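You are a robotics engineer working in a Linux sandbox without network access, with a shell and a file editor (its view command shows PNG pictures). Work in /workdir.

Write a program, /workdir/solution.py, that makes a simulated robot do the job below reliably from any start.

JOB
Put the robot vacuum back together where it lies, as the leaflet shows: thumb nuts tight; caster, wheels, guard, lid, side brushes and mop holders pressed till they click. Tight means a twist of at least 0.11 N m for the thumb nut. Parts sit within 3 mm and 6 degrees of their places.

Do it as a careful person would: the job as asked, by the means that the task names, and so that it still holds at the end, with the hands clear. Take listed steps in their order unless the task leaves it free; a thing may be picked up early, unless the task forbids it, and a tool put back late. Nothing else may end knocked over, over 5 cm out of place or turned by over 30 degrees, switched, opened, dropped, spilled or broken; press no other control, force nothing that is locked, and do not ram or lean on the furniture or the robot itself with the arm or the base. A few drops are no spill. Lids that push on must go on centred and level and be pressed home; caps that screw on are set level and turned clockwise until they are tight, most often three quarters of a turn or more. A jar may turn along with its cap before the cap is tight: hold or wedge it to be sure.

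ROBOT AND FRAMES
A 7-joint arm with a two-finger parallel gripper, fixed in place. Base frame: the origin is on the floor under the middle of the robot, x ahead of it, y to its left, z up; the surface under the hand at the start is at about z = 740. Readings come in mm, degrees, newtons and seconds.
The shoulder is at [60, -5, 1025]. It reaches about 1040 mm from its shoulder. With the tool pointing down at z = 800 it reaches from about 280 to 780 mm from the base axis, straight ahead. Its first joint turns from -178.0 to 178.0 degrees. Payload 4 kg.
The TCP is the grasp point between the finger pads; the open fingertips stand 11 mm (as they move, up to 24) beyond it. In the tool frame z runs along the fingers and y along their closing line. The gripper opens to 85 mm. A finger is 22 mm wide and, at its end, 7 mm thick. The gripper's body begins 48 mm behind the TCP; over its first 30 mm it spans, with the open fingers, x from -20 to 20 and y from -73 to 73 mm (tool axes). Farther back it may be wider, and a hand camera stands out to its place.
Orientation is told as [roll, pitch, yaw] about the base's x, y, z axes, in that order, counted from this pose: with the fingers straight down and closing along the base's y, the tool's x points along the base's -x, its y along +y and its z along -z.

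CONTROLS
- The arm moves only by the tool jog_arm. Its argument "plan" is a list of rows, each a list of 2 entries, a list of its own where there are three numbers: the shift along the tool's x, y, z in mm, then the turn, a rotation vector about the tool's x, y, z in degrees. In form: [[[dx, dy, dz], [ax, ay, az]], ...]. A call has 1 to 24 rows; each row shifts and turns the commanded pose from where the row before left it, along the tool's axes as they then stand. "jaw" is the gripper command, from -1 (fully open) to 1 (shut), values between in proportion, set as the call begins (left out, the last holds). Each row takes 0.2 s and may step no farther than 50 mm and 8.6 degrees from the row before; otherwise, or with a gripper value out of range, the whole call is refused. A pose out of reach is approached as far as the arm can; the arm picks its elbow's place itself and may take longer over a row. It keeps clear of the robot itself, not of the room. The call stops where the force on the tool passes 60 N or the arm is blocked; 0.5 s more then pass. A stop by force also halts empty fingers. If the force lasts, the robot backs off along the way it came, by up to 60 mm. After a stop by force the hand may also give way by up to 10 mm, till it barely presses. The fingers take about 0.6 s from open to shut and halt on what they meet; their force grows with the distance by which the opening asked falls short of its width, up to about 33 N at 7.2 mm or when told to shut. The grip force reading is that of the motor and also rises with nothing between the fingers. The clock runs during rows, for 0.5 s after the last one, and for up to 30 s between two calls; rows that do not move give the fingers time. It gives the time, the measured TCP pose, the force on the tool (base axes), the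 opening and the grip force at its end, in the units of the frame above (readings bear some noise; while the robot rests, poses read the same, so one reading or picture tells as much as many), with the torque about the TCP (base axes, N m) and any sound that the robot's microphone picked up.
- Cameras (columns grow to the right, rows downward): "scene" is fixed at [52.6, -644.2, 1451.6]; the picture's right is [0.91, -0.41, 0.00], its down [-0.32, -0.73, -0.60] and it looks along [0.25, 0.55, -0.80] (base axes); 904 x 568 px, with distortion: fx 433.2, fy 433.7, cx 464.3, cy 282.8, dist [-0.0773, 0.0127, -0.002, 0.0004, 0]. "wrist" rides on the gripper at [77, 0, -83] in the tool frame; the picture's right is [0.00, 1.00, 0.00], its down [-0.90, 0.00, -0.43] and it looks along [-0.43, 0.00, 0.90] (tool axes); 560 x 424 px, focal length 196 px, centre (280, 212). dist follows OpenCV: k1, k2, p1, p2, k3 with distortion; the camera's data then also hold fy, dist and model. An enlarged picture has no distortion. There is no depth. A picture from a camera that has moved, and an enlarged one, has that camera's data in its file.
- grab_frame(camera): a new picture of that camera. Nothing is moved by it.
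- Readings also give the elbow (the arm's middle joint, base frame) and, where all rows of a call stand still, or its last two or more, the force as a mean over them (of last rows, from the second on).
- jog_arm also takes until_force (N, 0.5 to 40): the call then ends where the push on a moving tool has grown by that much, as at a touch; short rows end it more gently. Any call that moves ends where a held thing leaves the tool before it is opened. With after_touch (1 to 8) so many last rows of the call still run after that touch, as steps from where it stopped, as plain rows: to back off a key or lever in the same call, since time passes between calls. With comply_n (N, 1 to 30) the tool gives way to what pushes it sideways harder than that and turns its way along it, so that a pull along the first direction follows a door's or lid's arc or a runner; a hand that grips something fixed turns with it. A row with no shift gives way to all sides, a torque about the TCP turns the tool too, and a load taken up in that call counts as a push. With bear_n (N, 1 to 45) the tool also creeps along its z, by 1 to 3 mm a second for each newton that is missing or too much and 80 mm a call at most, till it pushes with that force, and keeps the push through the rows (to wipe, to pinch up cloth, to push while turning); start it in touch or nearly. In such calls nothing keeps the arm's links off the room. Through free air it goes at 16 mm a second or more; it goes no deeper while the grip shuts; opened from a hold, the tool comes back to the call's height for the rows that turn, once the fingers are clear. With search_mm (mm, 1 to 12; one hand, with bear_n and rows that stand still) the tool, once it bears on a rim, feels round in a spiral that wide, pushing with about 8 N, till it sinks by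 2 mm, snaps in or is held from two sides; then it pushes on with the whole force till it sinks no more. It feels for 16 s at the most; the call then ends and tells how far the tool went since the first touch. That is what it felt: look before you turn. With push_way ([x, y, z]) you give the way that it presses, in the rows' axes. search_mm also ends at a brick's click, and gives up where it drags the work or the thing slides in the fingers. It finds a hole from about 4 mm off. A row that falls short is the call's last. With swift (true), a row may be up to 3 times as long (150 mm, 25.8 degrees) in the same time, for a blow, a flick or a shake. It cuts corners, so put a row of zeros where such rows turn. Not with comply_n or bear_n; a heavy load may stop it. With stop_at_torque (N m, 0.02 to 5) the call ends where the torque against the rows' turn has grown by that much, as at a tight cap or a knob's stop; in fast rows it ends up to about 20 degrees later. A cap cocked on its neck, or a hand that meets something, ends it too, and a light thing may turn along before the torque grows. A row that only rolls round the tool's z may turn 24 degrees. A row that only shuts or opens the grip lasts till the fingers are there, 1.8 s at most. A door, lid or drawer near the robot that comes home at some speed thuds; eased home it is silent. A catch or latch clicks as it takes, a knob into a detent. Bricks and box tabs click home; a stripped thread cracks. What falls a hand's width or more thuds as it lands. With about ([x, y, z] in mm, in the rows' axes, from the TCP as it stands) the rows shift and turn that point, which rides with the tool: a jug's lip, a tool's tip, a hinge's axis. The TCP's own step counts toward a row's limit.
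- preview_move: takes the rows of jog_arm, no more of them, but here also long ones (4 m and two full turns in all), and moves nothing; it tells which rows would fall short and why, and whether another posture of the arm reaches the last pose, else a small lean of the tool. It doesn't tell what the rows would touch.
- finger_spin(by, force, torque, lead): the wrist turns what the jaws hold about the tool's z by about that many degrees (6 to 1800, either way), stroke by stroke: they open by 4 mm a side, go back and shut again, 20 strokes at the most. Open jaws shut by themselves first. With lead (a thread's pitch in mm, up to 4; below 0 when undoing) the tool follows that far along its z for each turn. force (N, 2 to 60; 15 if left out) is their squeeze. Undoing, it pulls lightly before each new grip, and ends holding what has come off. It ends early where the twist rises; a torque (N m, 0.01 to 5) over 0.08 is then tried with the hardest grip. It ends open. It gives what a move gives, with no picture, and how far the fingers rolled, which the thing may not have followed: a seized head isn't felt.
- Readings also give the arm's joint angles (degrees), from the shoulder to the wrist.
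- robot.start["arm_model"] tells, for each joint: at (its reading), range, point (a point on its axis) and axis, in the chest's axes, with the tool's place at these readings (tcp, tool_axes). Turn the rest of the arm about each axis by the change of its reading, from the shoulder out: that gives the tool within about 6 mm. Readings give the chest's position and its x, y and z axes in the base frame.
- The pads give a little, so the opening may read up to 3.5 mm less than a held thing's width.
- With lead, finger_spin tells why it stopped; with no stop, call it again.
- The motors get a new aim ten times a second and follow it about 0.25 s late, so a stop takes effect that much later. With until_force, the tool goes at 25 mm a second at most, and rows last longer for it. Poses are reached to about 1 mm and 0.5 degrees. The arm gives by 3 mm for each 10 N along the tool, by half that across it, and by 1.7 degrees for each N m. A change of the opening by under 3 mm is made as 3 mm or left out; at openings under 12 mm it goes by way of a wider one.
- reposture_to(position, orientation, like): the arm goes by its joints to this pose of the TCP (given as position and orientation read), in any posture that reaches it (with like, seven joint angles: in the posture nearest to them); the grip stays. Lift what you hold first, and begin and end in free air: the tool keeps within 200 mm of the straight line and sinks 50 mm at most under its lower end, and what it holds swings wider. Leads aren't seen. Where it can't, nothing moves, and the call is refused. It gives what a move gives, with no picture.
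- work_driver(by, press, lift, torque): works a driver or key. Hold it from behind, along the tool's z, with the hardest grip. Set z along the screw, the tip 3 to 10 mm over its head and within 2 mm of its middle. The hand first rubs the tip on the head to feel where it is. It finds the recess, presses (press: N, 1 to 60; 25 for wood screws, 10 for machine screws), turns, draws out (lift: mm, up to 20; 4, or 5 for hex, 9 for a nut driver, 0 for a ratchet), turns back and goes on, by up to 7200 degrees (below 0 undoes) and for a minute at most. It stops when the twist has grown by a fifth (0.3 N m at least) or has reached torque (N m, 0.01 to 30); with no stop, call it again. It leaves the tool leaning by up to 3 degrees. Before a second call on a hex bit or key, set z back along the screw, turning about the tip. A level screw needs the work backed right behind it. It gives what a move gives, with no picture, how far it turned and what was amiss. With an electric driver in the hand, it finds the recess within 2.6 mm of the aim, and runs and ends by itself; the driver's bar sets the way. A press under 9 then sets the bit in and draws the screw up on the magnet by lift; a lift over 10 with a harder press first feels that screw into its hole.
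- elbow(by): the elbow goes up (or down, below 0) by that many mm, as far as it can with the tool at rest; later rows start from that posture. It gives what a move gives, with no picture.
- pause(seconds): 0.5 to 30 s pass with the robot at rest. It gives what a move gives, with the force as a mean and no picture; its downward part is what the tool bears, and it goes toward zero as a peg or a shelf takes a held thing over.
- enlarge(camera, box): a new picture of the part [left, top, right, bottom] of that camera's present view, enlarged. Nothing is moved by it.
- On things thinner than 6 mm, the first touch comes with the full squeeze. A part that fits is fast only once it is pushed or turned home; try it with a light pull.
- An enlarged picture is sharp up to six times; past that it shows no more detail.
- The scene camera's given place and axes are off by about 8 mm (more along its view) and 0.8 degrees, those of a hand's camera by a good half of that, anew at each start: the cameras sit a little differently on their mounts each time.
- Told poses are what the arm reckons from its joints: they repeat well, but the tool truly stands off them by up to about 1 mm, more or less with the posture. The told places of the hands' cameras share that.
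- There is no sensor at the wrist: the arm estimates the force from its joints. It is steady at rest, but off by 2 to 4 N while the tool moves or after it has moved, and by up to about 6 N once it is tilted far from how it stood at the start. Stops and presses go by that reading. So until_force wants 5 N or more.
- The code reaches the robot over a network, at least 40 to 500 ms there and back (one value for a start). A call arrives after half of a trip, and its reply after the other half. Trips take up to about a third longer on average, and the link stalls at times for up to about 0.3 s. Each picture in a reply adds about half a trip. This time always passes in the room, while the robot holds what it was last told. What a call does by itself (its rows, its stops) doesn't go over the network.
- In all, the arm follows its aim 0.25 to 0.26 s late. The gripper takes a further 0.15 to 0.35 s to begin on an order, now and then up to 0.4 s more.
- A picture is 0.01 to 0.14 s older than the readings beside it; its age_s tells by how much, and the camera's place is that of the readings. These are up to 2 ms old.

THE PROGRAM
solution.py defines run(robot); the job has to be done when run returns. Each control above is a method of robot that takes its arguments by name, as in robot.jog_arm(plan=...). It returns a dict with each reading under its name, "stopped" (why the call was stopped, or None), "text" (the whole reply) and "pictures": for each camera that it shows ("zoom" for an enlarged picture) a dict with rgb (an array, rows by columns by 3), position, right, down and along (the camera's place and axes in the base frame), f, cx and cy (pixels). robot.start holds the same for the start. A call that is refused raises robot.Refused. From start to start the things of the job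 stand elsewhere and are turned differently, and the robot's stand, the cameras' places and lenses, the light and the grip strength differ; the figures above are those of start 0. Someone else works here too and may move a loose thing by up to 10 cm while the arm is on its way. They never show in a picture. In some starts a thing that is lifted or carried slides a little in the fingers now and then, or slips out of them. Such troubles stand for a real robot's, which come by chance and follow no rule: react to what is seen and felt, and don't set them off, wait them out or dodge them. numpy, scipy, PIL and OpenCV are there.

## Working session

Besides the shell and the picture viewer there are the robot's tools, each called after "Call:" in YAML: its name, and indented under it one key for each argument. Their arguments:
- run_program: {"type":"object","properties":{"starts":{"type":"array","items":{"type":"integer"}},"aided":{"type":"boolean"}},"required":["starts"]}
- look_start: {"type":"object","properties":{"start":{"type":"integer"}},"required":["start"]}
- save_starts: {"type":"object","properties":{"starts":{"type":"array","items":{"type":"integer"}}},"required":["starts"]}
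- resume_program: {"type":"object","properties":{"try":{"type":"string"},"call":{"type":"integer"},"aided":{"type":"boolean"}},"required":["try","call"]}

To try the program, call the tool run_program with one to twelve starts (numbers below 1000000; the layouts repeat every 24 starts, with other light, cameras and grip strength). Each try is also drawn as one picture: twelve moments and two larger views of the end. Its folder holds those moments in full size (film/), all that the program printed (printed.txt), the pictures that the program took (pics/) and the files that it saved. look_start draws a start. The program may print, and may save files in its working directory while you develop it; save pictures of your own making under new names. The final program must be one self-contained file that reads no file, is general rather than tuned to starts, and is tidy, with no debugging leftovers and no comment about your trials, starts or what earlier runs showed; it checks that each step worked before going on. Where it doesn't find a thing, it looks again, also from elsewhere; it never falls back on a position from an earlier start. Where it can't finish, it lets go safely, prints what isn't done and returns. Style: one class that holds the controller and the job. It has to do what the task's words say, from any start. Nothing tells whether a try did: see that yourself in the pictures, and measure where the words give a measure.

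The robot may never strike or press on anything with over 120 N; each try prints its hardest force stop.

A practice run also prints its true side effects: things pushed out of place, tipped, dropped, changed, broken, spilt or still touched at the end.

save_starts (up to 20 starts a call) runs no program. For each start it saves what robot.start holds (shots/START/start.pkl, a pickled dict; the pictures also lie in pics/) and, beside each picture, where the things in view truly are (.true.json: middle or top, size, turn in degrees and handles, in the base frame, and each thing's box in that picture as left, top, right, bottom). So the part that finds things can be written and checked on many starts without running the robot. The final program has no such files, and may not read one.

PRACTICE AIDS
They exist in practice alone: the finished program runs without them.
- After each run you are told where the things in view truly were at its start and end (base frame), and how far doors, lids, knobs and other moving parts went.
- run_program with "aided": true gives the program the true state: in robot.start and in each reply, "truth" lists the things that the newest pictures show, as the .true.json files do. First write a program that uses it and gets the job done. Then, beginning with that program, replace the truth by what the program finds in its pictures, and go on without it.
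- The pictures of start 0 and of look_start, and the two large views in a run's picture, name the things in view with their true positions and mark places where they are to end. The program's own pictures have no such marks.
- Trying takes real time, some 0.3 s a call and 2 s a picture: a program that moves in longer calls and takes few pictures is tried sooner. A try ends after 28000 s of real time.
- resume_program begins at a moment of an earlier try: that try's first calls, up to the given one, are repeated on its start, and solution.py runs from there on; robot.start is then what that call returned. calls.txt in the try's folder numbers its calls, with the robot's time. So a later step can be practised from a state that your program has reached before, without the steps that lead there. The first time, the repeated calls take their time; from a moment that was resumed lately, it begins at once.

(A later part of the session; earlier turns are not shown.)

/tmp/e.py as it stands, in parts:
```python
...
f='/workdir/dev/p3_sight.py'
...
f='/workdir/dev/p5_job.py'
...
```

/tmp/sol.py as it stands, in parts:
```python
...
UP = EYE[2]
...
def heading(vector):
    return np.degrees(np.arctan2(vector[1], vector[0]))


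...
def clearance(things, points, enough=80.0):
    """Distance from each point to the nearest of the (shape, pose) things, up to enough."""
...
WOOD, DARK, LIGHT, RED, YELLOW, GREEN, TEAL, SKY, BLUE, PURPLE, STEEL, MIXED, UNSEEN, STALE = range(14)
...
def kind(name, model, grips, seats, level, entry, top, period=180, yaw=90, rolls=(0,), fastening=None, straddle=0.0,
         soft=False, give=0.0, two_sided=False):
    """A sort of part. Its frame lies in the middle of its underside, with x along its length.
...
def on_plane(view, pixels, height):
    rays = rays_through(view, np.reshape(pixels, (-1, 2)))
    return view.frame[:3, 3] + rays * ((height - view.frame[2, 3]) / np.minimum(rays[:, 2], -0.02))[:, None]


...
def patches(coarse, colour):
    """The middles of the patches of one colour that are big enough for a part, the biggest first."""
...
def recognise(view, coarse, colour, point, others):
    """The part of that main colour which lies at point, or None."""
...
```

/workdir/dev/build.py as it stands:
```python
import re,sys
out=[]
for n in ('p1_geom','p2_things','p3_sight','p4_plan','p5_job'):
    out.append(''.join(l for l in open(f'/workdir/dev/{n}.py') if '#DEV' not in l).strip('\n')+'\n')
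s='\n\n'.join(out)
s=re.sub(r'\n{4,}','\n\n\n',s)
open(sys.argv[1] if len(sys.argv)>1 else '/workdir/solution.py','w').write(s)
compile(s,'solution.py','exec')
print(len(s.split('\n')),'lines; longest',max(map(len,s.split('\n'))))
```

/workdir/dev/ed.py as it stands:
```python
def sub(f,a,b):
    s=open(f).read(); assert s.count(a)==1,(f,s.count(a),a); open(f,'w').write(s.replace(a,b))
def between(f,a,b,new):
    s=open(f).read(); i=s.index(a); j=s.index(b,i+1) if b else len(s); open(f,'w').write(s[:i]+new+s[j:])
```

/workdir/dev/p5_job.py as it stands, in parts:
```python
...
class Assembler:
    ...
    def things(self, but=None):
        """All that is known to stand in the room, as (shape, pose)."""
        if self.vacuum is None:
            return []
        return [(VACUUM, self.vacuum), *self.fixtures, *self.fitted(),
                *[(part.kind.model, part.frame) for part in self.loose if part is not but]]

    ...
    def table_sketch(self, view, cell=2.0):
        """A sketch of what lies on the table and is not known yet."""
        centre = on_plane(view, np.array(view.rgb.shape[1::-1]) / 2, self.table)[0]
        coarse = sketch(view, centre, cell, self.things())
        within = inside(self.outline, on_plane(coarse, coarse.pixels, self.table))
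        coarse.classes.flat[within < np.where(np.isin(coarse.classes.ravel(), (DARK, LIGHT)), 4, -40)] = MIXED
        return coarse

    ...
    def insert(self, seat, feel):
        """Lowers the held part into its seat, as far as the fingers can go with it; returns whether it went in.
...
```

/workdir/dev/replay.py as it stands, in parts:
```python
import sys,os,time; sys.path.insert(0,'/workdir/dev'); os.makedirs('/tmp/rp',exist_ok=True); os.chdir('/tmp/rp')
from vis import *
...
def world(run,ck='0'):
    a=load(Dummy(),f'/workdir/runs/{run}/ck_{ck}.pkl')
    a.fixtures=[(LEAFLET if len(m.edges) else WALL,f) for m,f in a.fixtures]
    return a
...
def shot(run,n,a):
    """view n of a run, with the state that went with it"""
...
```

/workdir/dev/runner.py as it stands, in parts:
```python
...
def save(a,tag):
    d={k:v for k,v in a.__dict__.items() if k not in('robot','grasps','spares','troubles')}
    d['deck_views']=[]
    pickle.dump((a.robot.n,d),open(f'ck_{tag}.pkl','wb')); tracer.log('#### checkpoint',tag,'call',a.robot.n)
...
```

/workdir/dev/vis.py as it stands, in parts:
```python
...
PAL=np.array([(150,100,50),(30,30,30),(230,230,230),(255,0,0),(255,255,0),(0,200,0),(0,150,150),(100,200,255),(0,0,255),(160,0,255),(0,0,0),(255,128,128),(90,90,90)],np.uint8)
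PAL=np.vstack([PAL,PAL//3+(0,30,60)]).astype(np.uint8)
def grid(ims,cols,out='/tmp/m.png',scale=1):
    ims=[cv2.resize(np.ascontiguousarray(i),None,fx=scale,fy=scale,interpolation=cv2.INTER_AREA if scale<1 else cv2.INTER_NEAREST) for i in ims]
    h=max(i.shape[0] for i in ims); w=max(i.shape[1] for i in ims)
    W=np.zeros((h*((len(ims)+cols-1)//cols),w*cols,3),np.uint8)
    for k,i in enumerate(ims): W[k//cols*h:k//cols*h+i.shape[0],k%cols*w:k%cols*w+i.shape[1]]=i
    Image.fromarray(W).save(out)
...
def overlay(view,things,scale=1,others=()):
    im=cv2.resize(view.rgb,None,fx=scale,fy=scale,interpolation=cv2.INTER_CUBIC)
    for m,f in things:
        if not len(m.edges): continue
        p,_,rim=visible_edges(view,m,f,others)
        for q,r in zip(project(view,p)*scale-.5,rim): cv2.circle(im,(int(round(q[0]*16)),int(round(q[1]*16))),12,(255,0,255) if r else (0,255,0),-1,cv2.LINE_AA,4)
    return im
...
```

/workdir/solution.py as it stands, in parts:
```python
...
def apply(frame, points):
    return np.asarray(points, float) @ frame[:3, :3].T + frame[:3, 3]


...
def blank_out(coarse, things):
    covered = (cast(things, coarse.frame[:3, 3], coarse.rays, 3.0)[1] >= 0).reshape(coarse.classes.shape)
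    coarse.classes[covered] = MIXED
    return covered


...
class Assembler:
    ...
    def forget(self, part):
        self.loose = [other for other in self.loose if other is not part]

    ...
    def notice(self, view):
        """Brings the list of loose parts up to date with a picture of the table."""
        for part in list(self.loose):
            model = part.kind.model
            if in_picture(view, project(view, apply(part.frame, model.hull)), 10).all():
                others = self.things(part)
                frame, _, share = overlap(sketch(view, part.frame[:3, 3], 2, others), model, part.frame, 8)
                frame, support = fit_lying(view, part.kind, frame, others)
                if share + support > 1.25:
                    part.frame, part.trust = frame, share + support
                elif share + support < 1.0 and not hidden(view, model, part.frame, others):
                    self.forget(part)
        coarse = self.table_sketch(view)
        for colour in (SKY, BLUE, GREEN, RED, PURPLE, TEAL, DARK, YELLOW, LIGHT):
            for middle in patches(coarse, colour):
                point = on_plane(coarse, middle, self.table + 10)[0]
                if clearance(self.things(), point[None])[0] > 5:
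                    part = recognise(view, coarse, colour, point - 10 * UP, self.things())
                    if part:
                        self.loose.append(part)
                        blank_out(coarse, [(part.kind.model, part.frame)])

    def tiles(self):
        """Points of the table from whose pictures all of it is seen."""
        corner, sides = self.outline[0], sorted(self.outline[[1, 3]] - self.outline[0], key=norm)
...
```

View /tmp/m.png

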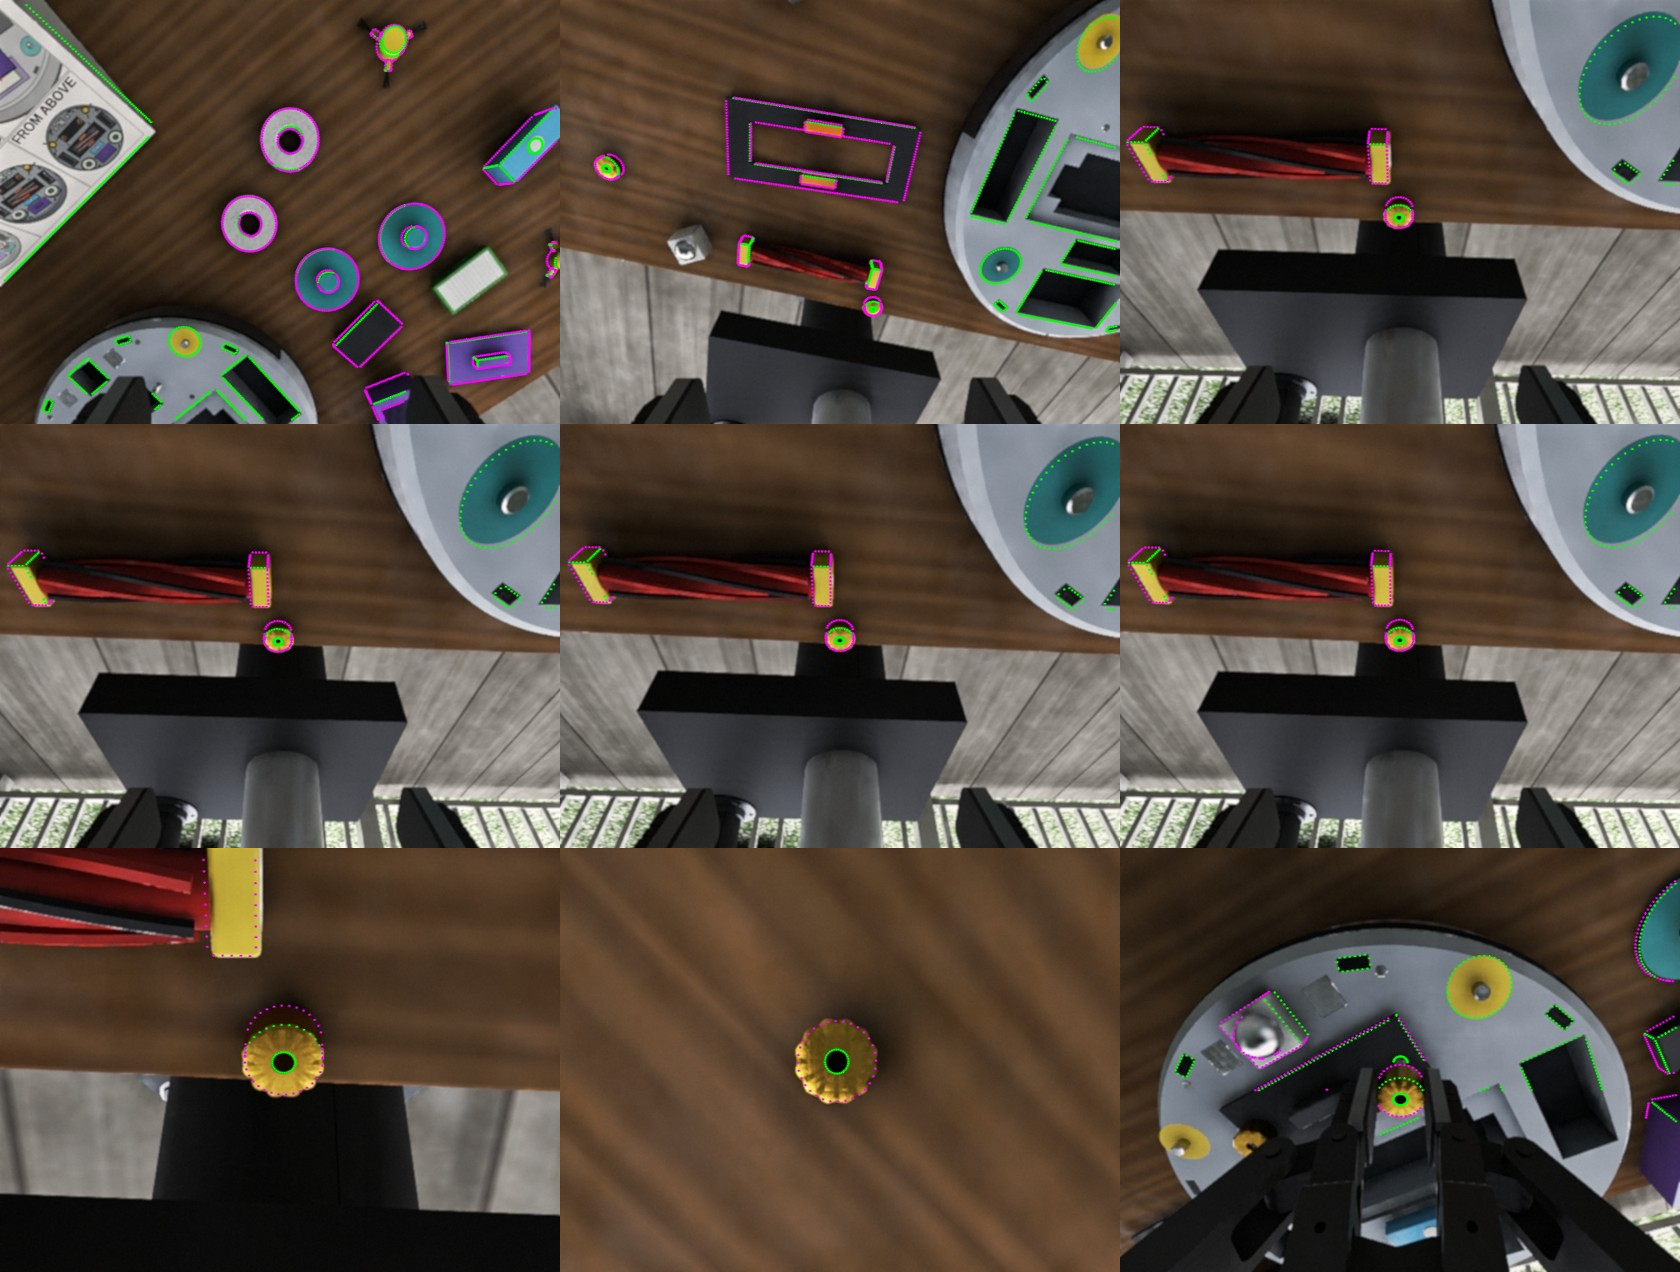

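```bash
cd /workdir/dev && cat > /tmp/pf.py <<'EOF'
import sys; sys.path.insert(0,'/workdir/dev')
from replay import *
run='030_start82'; a=world(run,0)
v=shot(run,4,a); print([(p.kind.name,p.frame[:3,3],heading(p.frame[:3,0]),p.frame[2,2]) for p in a.loose if 'pleat' in p.kind.name])
i4=overlay(v,a.things())
v=shot(run,5,a)
p3_sight.DEBUG=lambda s,f,*r: print('  ',s.name,f[:3,3],heading(f[:3,0]),f[2,2],r)
c=a.table_sketch(v); print(patches(c,GREEN))
for m in patches(c,GREEN):
    pt=on_plane(c,m,a.table+10)[0]; print(pt,clearance(a.things(),pt[None]),recognise(v,c,GREEN,pt-10*UP,a.things()))
grid([i4,PAL[v.classes],cv2.resize(PAL[c.classes],(560,424),interpolation=0)],3)
EOF
python /tmp/pf.py
```

```text
[('pleated filter', array([ 422.02, -557.83,  740.71]), np.float64(91.90183843879853), np.float64(0.9999999999987826))]
[array([231.98, 138.33])]
   pleated filter [ 423.76 -557.37  740.71] 93.99130395853726 0.9999999999999671 (np.float64(2877.5675175198153), 0.8253548245237163, 0.2387518142235124)
[ 428.82 -557.11  750.71] [39.91] None
```

View /tmp/m.png

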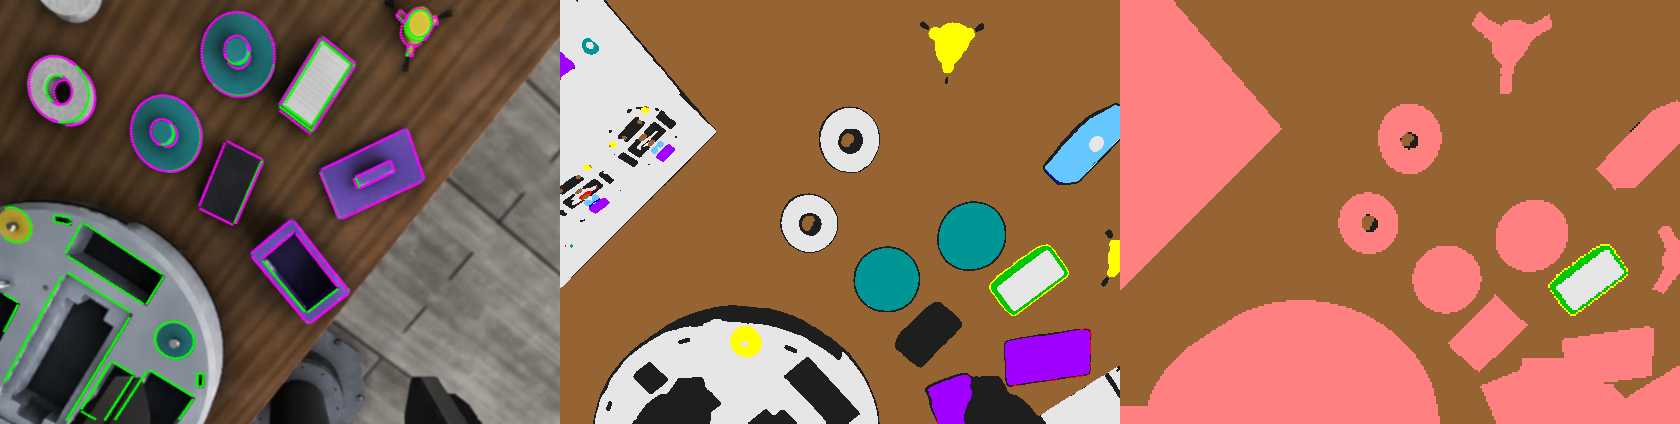

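```bash
cd /workdir && cat > /tmp/e8.py <<'EOF'
import sys; sys.path.insert(0,'/workdir/dev')
from ed import *
G,T,S,P,J=[f'/workdir/dev/{n}.py' for n in ('p1_geom','p2_things','p3_sight','p4_plan','p5_job')]
sub(J,'''        """Brings the list of loose parts up to date with a picture of the table."""
''','''        """Brings the list of loose parts up to date with a picture of the table.

        A part whose colours still show, though its edges do not, stays listed unless another is found in its place.
        """
        unclear = []
''')
sub(J,'''                    self.forget(part)
        coarse = self.table_sketch(view)
''','''                    self.forget(part)
                    if share > 0.65:
                        unclear.append(part)
        coarse = self.table_sketch(view)
''')
sub(J,'''                        blank_out(coarse, [(part.kind.model, part.frame)])
''','''                        blank_out(coarse, [(part.kind.model, part.frame)])
        self.loose += [part for part in unclear
                       if clearance(self.things(), apply(part.frame, part.kind.model.hull)).min() > 1]
''')
EOF
python /tmp/e8.py; cd dev; python - <<'EOF'
from replay import *
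run='030_start82'; a=world(run,0)
shot(run,4,a); L=a.loose; v=shot(run,5,a); a.loose=L; a.notice(v); print(sorted(p.kind.name for p in a.loose))
EOF
cd ..; python dev/build.py && python dev/lint.py solution.py; grep -n '.\{121,\}\|DEBUG\|trace\|#DEV' solution.py; cp solution.py dev/old/solution_031.py
```

```text
['cassette lid', 'dust cassette', 'foam filter', 'mop holder', 'mop holder', 'mop pad', 'mop pad', 'pleated filter', 'side brush', 'side brush', 'water cartridge']
2048 lines; longest 120
unused method __init__
unused function run
no doc __init__
unused record fields []
```

Call:
run_program:
  starts: [83,84,85,86,87,88,101,102,103,104,105,106]

```text
start 83: the program ran to its end; ended at 2068 s after 982 calls; force stops 0; side effects: none; picture: runs/031_start83/film.png
truly, at the start (base frame, mm): robot vacuum middle [421.0, -37.0, 780.0], turned -89.0 degrees; battery pack middle [656.0, 344.0, 755.0], turned -98.0 degrees; battery cover middle [460.0, 236.0, 747.0], turned 77.0 degrees; brush roller middle [257.0, 317.0, 754.0], turned -93.0 degrees; water cartridge middle [574.0, -538.0, 756.0], turned 69.0 degrees; dust cassette middle [281.0, -291.0, 760.0], turned 55.0 degrees; foam filter middle [380.0, -273.0, 746.0], turned -85.0 degrees; pleated filter middle [338.0, -587.0, 747.0], turned 1.0 degrees; mop pad middle [710.0, -305.0, 747.0], turned 99.0 degrees; mop pad middle [615.0, -391.0, 747.0], turned 155.0 degrees; thumb nut middle [724.0, 320.0, 746.0], turned -43.0 degrees; thumb nut middle [569.0, 298.0, 746.0], turned -96.0 degrees; ball caster middle [293.0, 499.0, 755.0], turned -75.0 degrees; drive wheel middle [572.0, 193.0, 758.0], turned -61.0 degrees; drive wheel middle [392.0, 493.0, 758.0], turned -58.0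 degrees; roller guard middle [347.0, 299.0, 748.0], turned -85.0 degrees
truly, at the end (base frame, mm): robot vacuum middle [422.0, -37.0, 780.0], turned -89.0 degrees; battery cover middle [502.0, -36.0, 813.0], turned 91.0 degrees; brush roller middle [422.0, -37.0, 793.0], turned 91.0 degrees; water cartridge middle [364.0, -38.0, 800.0], turned 91.0 degrees; dust cassette middle [313.0, -39.0, 786.0], turned 91.0 degrees; mop pad middle [337.0, -132.0, 817.0], turned 115.0 degrees; mop pad middle [334.0, 54.0, 817.0], turned -156.0 degrees; thumb nut middle [502.0, -87.0, 816.0], turned -108.0 degrees; thumb nut middle [501.0, 15.0, 816.0], turned -142.0 degrees; ball caster middle [554.0, -35.0, 807.0], turned -88.0 degrees; drive wheel middle [419.0, 90.0, 807.0], turned -89.0 degrees; drive wheel middle [424.0, -164.0, 807.0], turned 91.0 degrees; roller guard middle [422.0, -37.0, 810.0], turned 91.0 degrees; side brush middle [512.0, -146.0, 814.0], turned -149.0 degrees; side brush middle [516.0, 78.0, 814.0], turned 91.0 degrees; cassette lid middle [313.0, -39.0, 812.0], turned -89.0 degrees
The vacuum is assembled.

start 84: the program ran to its end; ended at 1712 s after 940 calls; force stops 0; side effects: none; picture: runs/031_start84/film.png
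truly, at the start (base frame, mm): robot vacuum middle [430.0, -30.0, 780.0], turned -90.0 degrees; battery pack middle [654.0, 205.0, 755.0], turned 18.0 degrees; battery cover middle [460.0, 360.0, 747.0], turned -92.0 degrees; brush roller middle [265.0, 264.0, 754.0], turned -81.0 degrees; water cartridge middle [345.0, -486.0, 756.0], turned 16.0 degrees; dust cassette middle [315.0, -257.0, 760.0], turned -10.0 degrees; foam filter middle [280.0, -357.0, 746.0], turned 164.0 degrees; pleated filter middle [390.0, -352.0, 747.0], turned 110.0 degrees; mop pad middle [589.0, -278.0, 747.0], turned 109.0 degrees; mop pad middle [687.0, -374.0, 747.0], turned 80.0 degrees; thumb nut middle [469.0, 259.0, 746.0], turned -16.0 degrees; thumb nut middle [541.0, 225.0, 746.0], turned 157.0 degrees; ball caster middle [353.0, 474.0, 755.0], turned 23.0 degrees; drive wheel middle [660.0, 373.0, 758.0], turned -33.0 degrees; drive wheel middle [544.0, 417.0, 758.0], turned 171.0 degrees; roller guard middle [355.0, 271.0, 748.0], turned -94.0 degrees
truly, at the end (base frame, mm): robot vacuum middle [430.0, -30.0, 780.0], turned -90.0 degrees; battery cover middle [511.0, -30.0, 813.0], turned -90.0 degrees; brush roller middle [430.0, -30.0, 793.0], turned 90.0 degrees; water cartridge middle [373.0, -30.0, 800.0], turned 90.0 degrees; dust cassette middle [322.0, -30.0, 786.0], turned -90.0 degrees; mop pad middle [344.0, 63.0, 817.0], turned 154.0 degrees; mop pad middle [344.0, -123.0, 817.0], turned 65.0 degrees; thumb nut middle [510.0, -81.0, 816.0], turned -77.0 degrees; thumb nut middle [510.0, 21.0, 816.0], turned 109.0 degrees; ball caster middle [562.0, -30.0, 807.0], turned 91.0 degrees; drive wheel middle [430.0, -157.0, 807.0], turned -90.0 degrees; drive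 wheel middle [430.0, 97.0, 807.0], turned 90.0 degrees; roller guard middle [430.0, -30.0, 810.0], turned 90.0 degrees; side brush middle [533.0, 72.0, 814.0], turned -27.0 degrees; side brush middle [533.0, -140.0, 814.0], turned -30.0 degrees; cassette lid middle [322.0, -30.0, 812.0], turned 90.0 degrees
The vacuum is assembled.

start 85: the program ran to its end; ended at 2206 s after 1027 calls; force stops 0; side effects: none; picture: runs/031_start85/film.png
truly, at the start (base frame, mm): robot vacuum middle [561.0, -84.0, 780.0], turned -91.0 degrees; battery pack middle [652.0, 196.0, 755.0], turned 61.0 degrees; battery cover middle [596.0, 433.0, 747.0], turned 61.0 degrees; brush roller middle [400.0, 192.0, 754.0], turned -94.0 degrees; water cartridge middle [520.0, -449.0, 756.0], turned -84.0 degrees; dust cassette middle [449.0, -330.0, 760.0], turned -93.0 degrees; foam filter middle [523.0, -315.0, 746.0], turned -88.0 degrees; pleated filter middle [454.0, -442.0, 747.0], turned 106.0 degrees; mop pad middle [705.0, -319.0, 747.0], turned -18.0 degrees; mop pad middle [765.0, -411.0, 747.0], turned -132.0 degrees; thumb nut middle [446.0, 455.0, 746.0], turned 115.0 degrees; thumb nut middle [511.0, 386.0, 746.0], turned -3.0 degrees; ball caster middle [441.0, 385.0, 755.0], turned -73.0 degrees; drive wheel middle [756.0, 178.0, 758.0], turned 22.0 degrees; drive wheel middle [713.0, 334.0, 758.0], turned 101.0 degrees; roller guard middle [515.0, 204.0, 748.0], turned -66.0 degrees
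truly, at the end (base frame, mm): robot vacuum middle [561.0, -84.0, 780.0], turned -91.0 degrees; battery cover middle [642.0, -86.0, 813.0], turned 89.0 degrees; brush roller middle [561.0, -84.0, 793.0], turned 89.0 degrees; water cartridge middle [504.0, -83.0, 800.0], turned -91.0 degrees; dust cassette middle [453.0, -82.0, 786.0], turned -91.0 degrees; mop pad middle [476.0, 11.0, 817.0], turned 10.0 degrees; mop pad middle [473.0, -176.0, 817.0], turned 7.0 degrees; thumb nut middle [642.0, -34.0, 816.0], turned 52.0 degrees; thumb nut middle [640.0, -136.0, 816.0], turned -87.0 degrees; ball caster middle [693.0, -86.0, 807.0], turned -91.0 degrees; drive wheel middle [559.0, -211.0, 807.0], turned 89.0 degrees; drive wheel middle [563.0, 43.0, 807.0], turned 89.0 degrees; roller guard middle [561.0, -84.0, 810.0], turned 89.0 degrees; side brush middle [666.0, 16.0, 814.0], turned -31.0 degrees; side brush middle [655.0, -183.0, 814.0], turned 88.0 degrees; cassette lid middle [453.0, -82.0, 812.0], turned -91.0 degrees
The vacuum is assembled.

start 86: the program ran to its end; ended at 1784 s after 939 calls; force stops 0; side effects: none; picture: runs/031_start86/film.png
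truly, at the start (base frame, mm): robot vacuum middle [396.0, -60.0, 780.0], turned -91.0 degrees; battery pack middle [295.0, 406.0, 755.0], turned -101.0 degrees; battery cover middle [464.0, 322.0, 747.0], turned -77.0 degrees; brush roller middle [266.0, 246.0, 754.0], turned -78.0 degrees; water cartridge middle [580.0, -503.0, 756.0], turned 90.0 degrees; dust cassette middle [263.0, -365.0, 760.0], turned -98.0 degrees; foam filter middle [358.0, -335.0, 746.0], turned 170.0 degrees; pleated filter middle [744.0, -427.0, 747.0], turned 88.0 degrees; mop pad middle [602.0, -306.0, 747.0], turned 76.0 degrees; mop pad middle [561.0, -401.0, 747.0], turned -89.0 degrees; thumb nut middle [458.0, 136.0, 746.0], turned -12.0 degrees; thumb nut middle [633.0, 274.0, 746.0], turned -178.0 degrees; ball caster middle [434.0, 448.0, 755.0], turned 65.0 degrees; drive wheel middle [630.0, 192.0, 758.0], turned -5.0 degrees; drive wheel middle [547.0, 318.0, 771.0], turned 4.0 degrees; roller guard middle [364.0, 233.0, 748.0], turned -86.0 degrees
truly, at the end (base frame, mm): robot vacuum middle [397.0, -60.0, 780.0], turned -91.0 degrees; battery cover middle [478.0, -62.0, 813.0], turned -91.0 degrees; brush roller middle [397.0, -60.0, 793.0], turned 89.0 degrees; water cartridge middle [339.0, -59.0, 800.0], turned -91.0 degrees; dust cassette middle [288.0, -60.0, 786.0], turned -91.0 degrees; mop pad middle [309.0, -152.0, 817.0], turned 71.0 degrees; mop pad middle [311.0, 33.0, 817.0], turned -30.0 degrees; thumb nut middle [476.0, -112.0, 816.0], turned -91.0 degrees; thumb nut middle [477.0, -10.0, 816.0], turned 126.0 degrees; ball caster middle [529.0, -62.0, 807.0], turned -91.0 degrees; drive wheel middle [398.0, 67.0, 807.0], turned 89.0 degrees; drive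 wheel middle [395.0, -187.0, 807.0], turned -91.0 degrees; roller guard middle [397.0, -60.0, 810.0], turned 89.0 degrees; side brush middle [498.0, -171.0, 814.0], turned -30.0 degrees; side brush middle [494.0, 53.0, 814.0], turned 88.0 degrees; cassette lid middle [288.0, -60.0, 812.0], turned 89.0 degrees
The vacuum is assembled.

start 87: the program ran to its end; ended at 1888 s after 1050 calls; force stops 0; side effects: none; picture: runs/031_start87/film.png
truly, at the start (base frame, mm): robot vacuum middle [530.0, -30.0, 780.0], turned -90.0 degrees; battery pack middle [650.0, 197.0, 755.0], turned -120.0 degrees; battery cover middle [539.0, 446.0, 747.0], turned -179.0 degrees; brush roller middle [344.0, 268.0, 754.0], turned 81.0 degrees; water cartridge middle [387.0, -508.0, 756.0], turned 149.0 degrees; dust cassette middle [376.0, -247.0, 760.0], turned 3.0 degrees; foam filter middle [498.0, -365.0, 746.0], turned -112.0 degrees; pleated filter middle [467.0, -489.0, 747.0], turned 81.0 degrees; mop pad middle [738.0, -265.0, 747.0], turned -123.0 degrees; mop pad middle [726.0, -375.0, 747.0], turned 9.0 degrees; thumb nut middle [562.0, 182.0, 746.0], turned -159.0 degrees; thumb nut middle [850.0, 325.0, 746.0], turned 143.0 degrees; ball caster middle [571.0, 259.0, 755.0], turned -156.0 degrees; drive wheel middle [597.0, 351.0, 758.0], turned 66.0 degrees; drive wheel middle [736.0, 227.0, 758.0], turned -1.0 degrees; roller guard middle [450.0, 267.0, 748.0], turned -89.0 degrees
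truly, at the end (base frame, mm): robot vacuum middle [531.0, -30.0, 780.0], turned -90.0 degrees; battery cover middle [611.0, -31.0, 813.0], turned 90.0 degrees; brush roller middle [530.0, -29.0, 793.0], turned -90.0 degrees; water cartridge middle [473.0, -30.0, 800.0], turned -90.0 degrees; dust cassette middle [422.0, -30.0, 786.0], turned -90.0 degrees; mop pad middle [444.0, -123.0, 817.0], turned -125.0 degrees; mop pad middle [443.0, 62.0, 817.0], turned 54.0 degrees; thumb nut middle [610.0, 21.0, 816.0], turned 157.0 degrees; thumb nut middle [611.0, -81.0, 816.0], turned -20.0 degrees; ball caster middle [663.0, -30.0, 807.0], turned -90.0 degrees; drive wheel middle [530.0, 97.0, 807.0], turned 90.0 degrees; drive wheel middle [531.0, -157.0, 807.0], turned -90.0 degrees; roller guard middle [531.0, -30.0, 810.0], turned 90.0 degrees; side brush middle [626.0, 84.0, 814.0], turned 91.0 degrees; side brush middle [633.0, -140.0, 814.0], turned -30.0 degrees; cassette lid middle [422.0, -30.0, 812.0], turned -90.0 degrees
The vacuum is assembled.

start 88: the program ran to its end; ended at 1761 s after 964 calls; force stops 0; side effects: none; picture: runs/031_start88/film.png
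truly, at the start (base frame, mm): robot vacuum middle [524.0, 18.0, 780.0], turned -93.0 degrees; battery pack middle [613.0, 274.0, 755.0], turned 71.0 degrees; battery cover middle [613.0, 554.0, 747.0], turned -158.0 degrees; brush roller middle [377.0, 321.0, 754.0], turned -96.0 degrees; water cartridge middle [592.0, -420.0, 756.0], turned 147.0 degrees; dust cassette middle [377.0, -229.0, 760.0], turned -104.0 degrees; foam filter middle [466.0, -209.0, 746.0], turned -85.0 degrees; pleated filter middle [472.0, -370.0, 747.0], turned -95.0 degrees; mop pad middle [699.0, -217.0, 747.0], turned 50.0 degrees; mop pad middle [698.0, -327.0, 747.0], turned -114.0 degrees; thumb nut middle [360.0, 507.0, 746.0], turned -85.0 degrees; thumb nut middle [440.0, 560.0, 746.0], turned -95.0 degrees; ball caster middle [395.0, 456.0, 755.0], turned 164.0 degrees; drive wheel middle [823.0, 258.0, 758.0], turned -66.0 degrees; drive wheel middle [739.0, 406.0, 758.0], turned 97.0 degrees; roller guard middle [479.0, 315.0, 748.0], turned -94.0 degrees
truly, at the end (base frame, mm): robot vacuum middle [525.0, 17.0, 780.0], turned -93.0 degrees; battery cover middle [605.0, 13.0, 813.0], turned -92.0 degrees; brush roller middle [525.0, 17.0, 793.0], turned -93.0 degrees; water cartridge middle [467.0, 19.0, 800.0], turned -93.0 degrees; dust cassette middle [416.0, 22.0, 786.0], turned 87.0 degrees; mop pad middle [443.0, 114.0, 817.0], turned 78.0 degrees; mop pad middle [433.0, -72.0, 817.0], turned -101.0 degrees; thumb nut middle [607.0, 65.0, 816.0], turned -149.0 degrees; thumb nut middle [602.0, -37.0, 816.0], turned -170.0 degrees; ball caster middle [656.0, 11.0, 807.0], turned -93.0 degrees; drive wheel middle [519.0, -109.0, 807.0], turned 87.0 degrees;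 drive wheel middle [530.0, 144.0, 807.0], turned -92.0 degrees; roller guard middle [525.0, 17.0, 810.0], turned -93.0 degrees; side brush middle [626.0, 127.0, 814.0], turned 87.0 degrees; side brush middle [609.0, -97.0, 814.0], turned -151.0 degrees; cassette lid middle [416.0, 22.0, 812.0], turned 87.0 degrees
The vacuum is assembled.

start 101: the program ran to its end; ended at 1936 s after 949 calls; force stops 0; side effects: none; picture: runs/031_start101/film.png
truly, at the start (base frame, mm): robot vacuum middle [467.0, -77.0, 780.0], turned -90.0 degrees; battery pack middle [636.0, 217.0, 755.0], turned -178.0 degrees; battery cover middle [444.0, 350.0, 747.0], turned -91.0 degrees; brush roller middle [258.0, 189.0, 754.0], turned -99.0 degrees; water cartridge middle [640.0, -561.0, 756.0], turned -85.0 degrees; dust cassette middle [273.0, -333.0, 760.0], turned 162.0 degrees; foam filter middle [392.0, -323.0, 746.0], turned -77.0 degrees; pleated filter middle [564.0, -428.0, 747.0], turned -89.0 degrees; mop pad middle [589.0, -327.0, 747.0], turned 124.0 degrees; mop pad middle [551.0, -538.0, 747.0], turned 62.0 degrees; thumb nut middle [429.0, 141.0, 746.0], turned -136.0 degrees; thumb nut middle [353.0, 378.0, 746.0], turned 164.0 degrees; ball caster middle [477.0, 472.0, 755.0], turned -150.0 degrees; drive wheel middle [516.0, 174.0, 758.0], turned 51.0 degrees; drive wheel middle [548.0, 364.0, 758.0], turned 17.0 degrees; roller guard middle [357.0, 220.0, 748.0], turned -91.0 degrees
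truly, at the end (base frame, mm): robot vacuum middle [467.0, -78.0, 780.0], turned -90.0 degrees; battery cover middle [548.0, -78.0, 813.0], turned -90.0 degrees; brush roller middle [467.0, -78.0, 793.0], turned 90.0 degrees; water cartridge middle [409.0, -77.0, 800.0], turned -90.0 degrees; dust cassette middle [359.0, -78.0, 786.0], turned 90.0 degrees; mop pad middle [380.0, 15.0, 817.0], turned 155.0 degrees; mop pad middle [381.0, -171.0, 817.0], turned 93.0 degrees; thumb nut middle [547.0, -26.0, 816.0], turned -167.0 degrees; thumb nut middle [547.0, -128.0, 816.0], turned 88.0 degrees; ball caster middle [599.0, -77.0, 807.0], turned 90.0 degrees; drive wheel middle [466.0, 49.0, 807.0], turned -90.0 degrees; drive wheel middle [468.0, -205.0, 807.0], turned 90.0 degrees; roller guard middle [467.0, -78.0, 810.0], turned 90.0 degrees; side brush middle [564.0, -175.0, 814.0], turned 90.0 degrees; side brush middle [562.0, 37.0, 814.0], turned 90.0 degrees; cassette lid middle [359.0, -78.0, 812.0], turned 91.0 degrees
The vacuum is assembled.

start 102: the program ran to its end; ended at 2014 s after 948 calls; force stops 0; side effects: none; picture: runs/031_start102/film.png
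truly, at the start (base frame, mm): robot vacuum middle [588.0, -74.0, 780.0], turned -178.0 degrees; battery pack middle [665.0, 419.0, 755.0], turned 144.0 degrees; battery cover middle [477.0, 460.0, 747.0], turned 96.0 degrees; brush roller middle [346.0, 139.0, 754.0], turned -88.0 degrees; water cartridge middle [420.0, -385.0, 756.0], turned -88.0 degrees; dust cassette middle [359.0, -273.0, 760.0], turned -85.0 degrees; foam filter middle [486.0, -333.0, 746.0], turned -68.0 degrees; pleated filter middle [435.0, -504.0, 747.0], turned -68.0 degrees; mop pad middle [710.0, -331.0, 747.0], turned -160.0 degrees; mop pad middle [683.0, -426.0, 747.0], turned -59.0 degrees; thumb nut middle [353.0, 398.0, 746.0], turned -179.0 degrees; thumb nut middle [575.0, 380.0, 746.0], turned 153.0 degrees; ball caster middle [526.0, 310.0, 755.0], turned 97.0 degrees; drive wheel middle [701.0, 166.0, 758.0], turned 139.0 degrees; drive wheel middle [703.0, 274.0, 758.0], turned 94.0 degrees; roller guard middle [439.0, 219.0, 748.0], turned -85.0 degrees
truly, at the end (base frame, mm): robot vacuum middle [588.0, -74.0, 780.0], turned -178.0 degrees; battery cover middle [590.0, -155.0, 813.0], turned 2.0 degrees; brush roller middle [589.0, -74.0, 793.0], turned -178.0 degrees; water cartridge middle [587.0, -17.0, 800.0], turned 2.0 degrees; dust cassette middle [586.0, 35.0, 786.0], turned 2.0 degrees; mop pad middle [494.0, 10.0, 817.0], turned -127.0 degrees; mop pad middle [680.0, 16.0, 817.0], turned -27.0 degrees; thumb nut middle [540.0, -156.0, 816.0], turned 87.0 degrees; thumb nut middle [642.0, -153.0, 816.0], turned 88.0 degrees; ball caster middle [592.0, -206.0, 807.0], turned 92.0 degrees; drive wheel middle [715.0, -71.0, 807.0], turned 2.0 degrees;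 drive wheel middle [461.0, -78.0, 807.0], turned 2.0 degrees; roller guard middle [588.0, -74.0, 810.0], turned -179.0 degrees; side brush middle [493.0, -173.0, 814.0], turned 1.0 degrees; side brush middle [693.0, -160.0, 814.0], turned 121.0 degrees; cassette lid middle [586.0, 35.0, 812.0], turned 1.0 degrees
The vacuum is assembled.

start 103: the program ran to its end; ended at 2133 s after 1086 calls; force stops 0; side effects: none; picture: runs/031_start103/film.png
truly, at the start (base frame, mm): robot vacuum middle [487.0, 215.0, 780.0], turned -89.0 degrees; battery pack middle [454.0, 431.0, 755.0], turned -177.0 degrees; battery cover middle [439.0, 557.0, 747.0], turned -84.0 degrees; brush roller middle [246.0, 463.0, 754.0], turned 83.0 degrees; water cartridge middle [787.0, -45.0, 756.0], turned -176.0 degrees; dust cassette middle [256.0, 3.0, 760.0], turned -77.0 degrees; foam filter middle [356.0, -37.0, 746.0], turned -106.0 degrees; pleated filter middle [269.0, -110.0, 747.0], turned -91.0 degrees; mop pad middle [620.0, -14.0, 747.0], turned -101.0 degrees; mop pad middle [562.0, -149.0, 747.0], turned -79.0 degrees; thumb nut middle [422.0, 773.0, 746.0], turned -65.0 degrees; thumb nut middle [306.0, 752.0, 746.0], turned -125.0 degrees; ball caster middle [253.0, 692.0, 755.0], turned 95.0 degrees; drive wheel middle [583.0, 483.0, 758.0], turned -135.0 degrees; drive wheel middle [667.0, 607.0, 758.0], turned 87.0 degrees; roller guard middle [344.0, 566.0, 748.0], turned -88.0 degrees
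truly, at the end (base frame, mm): robot vacuum middle [488.0, 215.0, 780.0], turned -89.0 degrees; battery cover middle [568.0, 215.0, 813.0], turned -90.0 degrees; brush roller middle [488.0, 215.0, 793.0], turned 91.0 degrees; water cartridge middle [430.0, 215.0, 800.0], turned -89.0 degrees; dust cassette middle [379.0, 214.0, 786.0], turned -89.0 degrees; mop pad middle [403.0, 121.0, 817.0], turned -84.0 degrees; mop pad middle [400.0, 308.0, 817.0], turned -19.0 degrees; thumb nut middle [567.0, 267.0, 816.0], turned 38.0 degrees; thumb nut middle [568.0, 165.0, 816.0], turned 167.0 degrees; ball caster middle [620.0, 216.0, 807.0], turned 91.0 degrees; drive wheel middle [486.0, 342.0, 807.0], turned 91.0 degrees; drive wheel middle [489.0, 88.0, 807.0], turned 91.0 degrees; roller guard middle [488.0, 215.0, 810.0], turned -89.0 degrees; side brush middle [592.0, 106.0, 814.0], turned -29.0 degrees; side brush middle [576.0, 318.0, 814.0], turned -150.0 degrees; cassette lid middle [379.0, 214.0, 812.0], turned -89.0 degrees
The vacuum is assembled.

start 104: the program ran to its end; ended at 1859 s after 1006 calls; force stops 0; side effects: none; picture: runs/031_start104/film.png
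truly, at the start (base frame, mm): robot vacuum middle [505.0, -71.0, 780.0], turned -89.0 degrees; battery pack middle [550.0, 145.0, 755.0], turned 169.0 degrees; battery cover middle [537.0, 399.0, 747.0], turned 19.0 degrees; brush roller middle [307.0, 203.0, 754.0], turned -91.0 degrees; water cartridge middle [511.0, -597.0, 756.0], turned 163.0 degrees; dust cassette middle [325.0, -332.0, 760.0], turned -105.0 degrees; foam filter middle [432.0, -299.0, 746.0], turned -110.0 degrees; pleated filter middle [330.0, -443.0, 747.0], turned -90.0 degrees; mop pad middle [738.0, -448.0, 747.0], turned 12.0 degrees; mop pad middle [444.0, -440.0, 747.0], turned -110.0 degrees; thumb nut middle [488.0, 227.0, 746.0], turned -170.0 degrees; thumb nut middle [673.0, 310.0, 746.0], turned -74.0 degrees; ball caster middle [500.0, 316.0, 755.0], turned -162.0 degrees; drive wheel middle [595.0, 262.0, 758.0], turned 4.0 degrees; drive wheel middle [397.0, 414.0, 758.0], turned -158.0 degrees; roller guard middle [395.0, 237.0, 748.0], turned -84.0 degrees
truly, at the end (base frame, mm): robot vacuum middle [506.0, -71.0, 780.0], turned -89.0 degrees; battery cover middle [587.0, -70.0, 813.0], turned -89.0 degrees; brush roller middle [506.0, -71.0, 793.0], turned 91.0 degrees; water cartridge middle [448.0, -73.0, 800.0], turned -89.0 degrees; dust cassette middle [397.0, -74.0, 786.0], turned -89.0 degrees; mop pad middle [422.0, -166.0, 817.0], turned 158.0 degrees; mop pad middle [417.0, 20.0, 817.0], turned -63.0 degrees; thumb nut middle [585.0, -18.0, 816.0], turned 149.0 degrees; thumb nut middle [587.0, -120.0, 816.0], turned -135.0 degrees; ball caster middle [638.0, -68.0, 807.0], turned 1.0 degrees; drive wheel middle [509.0, -198.0, 807.0], turned 91.0 degrees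; drive wheel middle [503.0, 56.0, 807.0], turned 91.0 degrees; roller guard middle [506.0, -71.0, 810.0], turned 91.0 degrees; side brush middle [597.0, -179.0, 814.0], turned -148.0 degrees; side brush middle [606.0, 33.0, 814.0], turned -29.0 degrees; cassette lid middle [397.0, -74.0, 812.0], turned -89.0 degrees
The vacuum is assembled.

start 105: the program ran to its end; ended at 2063 s after 1169 calls; force stops 0; side effects: none; picture: runs/031_start105/film.png
truly, at the start (base frame, mm): robot vacuum middle [518.0, 175.0, 780.0], turned -89.0 degrees; battery pack middle [506.0, 401.0, 755.0], turned 44.0 degrees; battery cover middle [500.0, 528.0, 747.0], turned -87.0 degrees; brush roller middle [299.0, 444.0, 754.0], turned -96.0 degrees; water cartridge middle [679.0, -355.0, 756.0], turned -26.0 degrees; dust cassette middle [330.0, -177.0, 760.0], turned -24.0 degrees; foam filter middle [340.0, -68.0, 746.0], turned 91.0 degrees; pleated filter middle [495.0, -347.0, 747.0], turned 127.0 degrees; mop pad middle [621.0, -52.0, 747.0], turned -84.0 degrees; mop pad middle [628.0, -153.0, 747.0], turned -101.0 degrees; thumb nut middle [716.0, 549.0, 746.0], turned 43.0 degrees; thumb nut middle [497.0, 681.0, 746.0], turned -158.0 degrees; ball caster middle [322.0, 624.0, 755.0], turned -56.0 degrees; drive wheel middle [627.0, 432.0, 758.0], turned 93.0 degrees; drive wheel middle [595.0, 564.0, 758.0], turned -160.0 degrees; roller guard middle [394.0, 463.0, 748.0], turned -96.0 degrees
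truly, at the end (base frame, mm): robot vacuum middle [518.0, 175.0, 780.0], turned -89.0 degrees; battery cover middle [599.0, 176.0, 813.0], turned -89.0 degrees; brush roller middle [518.0, 175.0, 793.0], turned -89.0 degrees; water cartridge middle [461.0, 174.0, 800.0], turned 91.0 degrees; dust cassette middle [410.0, 174.0, 786.0], turned 91.0 degrees; mop pad middle [432.0, 81.0, 817.0], turned -68.0 degrees; mop pad middle [431.0, 267.0, 817.0], turned -55.0 degrees; thumb nut middle [599.0, 125.0, 816.0], turned -104.0 degrees; thumb nut middle [597.0, 227.0, 816.0], turned 36.0 degrees; ball caster middle [650.0, 177.0, 807.0], turned -89.0 degrees; drive wheel middle [520.0, 48.0, 807.0], turned -89.0 degrees; drive wheel middle [516.0, 302.0, 807.0], turned -89.0 degrees; roller guard middle [518.0, 175.0, 810.0], turned -89.0 degrees; side brush middle [612.0, 291.0, 814.0], turned 91.0 degrees; side brush middle [609.0, 67.0, 814.0], turned -149.0 degrees; cassette lid middle [410.0, 174.0, 813.0], turned -89.0 degrees
The vacuum is assembled.

start 106: the program ran to its end; ended at 1801 s after 1003 calls; force stops 0; side effects: none; picture: runs/031_start106/film.png
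truly, at the start (base frame, mm): robot vacuum middle [477.0, -176.0, 780.0], turned -89.0 degrees; battery pack middle [715.0, 208.0, 755.0], turned -30.0 degrees; battery cover middle [605.0, 337.0, 747.0], turned 114.0 degrees; brush roller middle [315.0, 100.0, 754.0], turned -88.0 degrees; water cartridge middle [510.0, -671.0, 756.0], turned 101.0 degrees; dust cassette middle [327.0, -400.0, 760.0], turned -14.0 degrees; foam filter middle [441.0, -429.0, 746.0], turned -81.0 degrees; pleated filter middle [423.0, -556.0, 747.0], turned -88.0 degrees; mop pad middle [626.0, -402.0, 747.0], turned -92.0 degrees; mop pad middle [665.0, -488.0, 747.0], turned -110.0 degrees; thumb nut middle [269.0, 11.0, 746.0], turned -26.0 degrees; thumb nut middle [370.0, 321.0, 746.0], turned -119.0 degrees; ball caster middle [307.0, 237.0, 760.0], turned -61.0 degrees; drive wheel middle [653.0, 65.0, 758.0], turned -162.0 degrees; drive wheel middle [577.0, 187.0, 758.0], turned 124.0 degrees; roller guard middle [434.0, 114.0, 748.0], turned -84.0 degrees
truly, at the end (base frame, mm): robot vacuum middle [477.0, -176.0, 780.0], turned -89.0 degrees; battery cover middle [558.0, -175.0, 813.0], turned 91.0 degrees; brush roller middle [477.0, -176.0, 793.0], turned 91.0 degrees; water cartridge middle [419.0, -178.0, 800.0], turned -89.0 degrees; dust cassette middle [369.0, -179.0, 786.0], turned -89.0 degrees; mop pad middle [392.0, -272.0, 817.0], turned -107.0 degrees; mop pad middle [388.0, -86.0, 817.0], turned -64.0 degrees; thumb nut middle [558.0, -225.0, 816.0], turned -76.0 degrees; thumb nut middle [556.0, -123.0, 816.0], turned 169.0 degrees; ball caster middle [609.0, -173.0, 807.0], turned -89.0 degrees; drive wheel middle [474.0, -49.0, 807.0], turned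 91.0 degrees; drive wheel middle [480.0, -303.0, 807.0], turned 91.0 degrees; roller guard middle [477.0, -176.0, 810.0], turned 91.0 degrees; side brush middle [582.0, -284.0, 814.0], turned -29.0 degrees; side brush middle [578.0, -72.0, 814.0], turned -29.0 degrees; cassette lid middle [369.0, -179.0, 812.0], turned -89.0 degrees
The vacuum is assembled.
```

```bash
cd /workdir; python - <<'EOF'
from PIL import Image, ImageDraw
import glob
runs=[83,84,85,86,87,88,101,102,103,104,105,106]
im=Image.new('RGB',(4*440,3*330))
for i,s in enumerate(runs):
    t=Image.open(f'runs/031_start{s}/film.png').crop((40,620,573,1000+20)).resize((440,330)); ImageDraw.Draw(t).text((2,2),str(s),fill='cyan'); im.paste(t,(i%4*440,i//4*330))
im.save('/tmp/ends.png')
EOF
ls runs/031_start83/film; grep -l FAILED runs/024*/log.txt; for r in $(grep -l FAILED runs/024*/log.txt); do grep "## leaflet" $r | cut -c1-200; awk '/PROVOKED/{p=NR; s=""} p&&NR<=p+3{s=s"\n"substr($0,1,110)} /FAILED/{print s; print; exit}' $r; done
```

```text
00_0s.png
01_66s.png
02_112s.png
03_185s.png
04_289s.png
05_449s.png
06_628s.png
07_973s.png
08_1204s.png
09_1487s.png
10_1741s.png
11_2068s.png
runs/024_start49/log.txt
runs/024_start50/log.txt
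## leaflet [813.21 -22.54 738.91] 0.18 0.85 0.64 [359.14 -623.74 1064.14 -623.74 1064.14 701.26 359.14 701.26]

## PROVOKED low brush roller
   t1330 [580.60 22.10 842.00] lean 0 F [-0.20 -1.20 0.90] w 17.50 0.20 j3 -21 j7 74 err 0.8  
## TROUBLE brush roller it slipped out of the fingers
   t1332 [580.80 22.10 892.00] lean 0 F [-0.70 -0.40 0.80] w 17.50 0.10 j3 -22 j7 76 err 1.0  
## FAILED it is not to be seen
## leaflet [752.58 -40.45 739.70] 1.88 0.89 0.62 [970.15 -678.92 970.15 671.08 260.15 671.08 260.15 -678.92]

## PROVOKED dust cassette
   t2023 [350.30 -78.90 909.70] lean 0 F [-2.30 -0.50 0.30] w 47.20 0.10 j3 13 j7 -72 err 60.0  
## TROUBLE dust cassette it slipped out of the fingers
   t2025 [350.90 -78.50 959.80] lean 0 F [-2.70 0.20 0.00] w 47.20 0.10 j3 13 j7 -74 err 59.5  
## FAILED it is not to be seen
```

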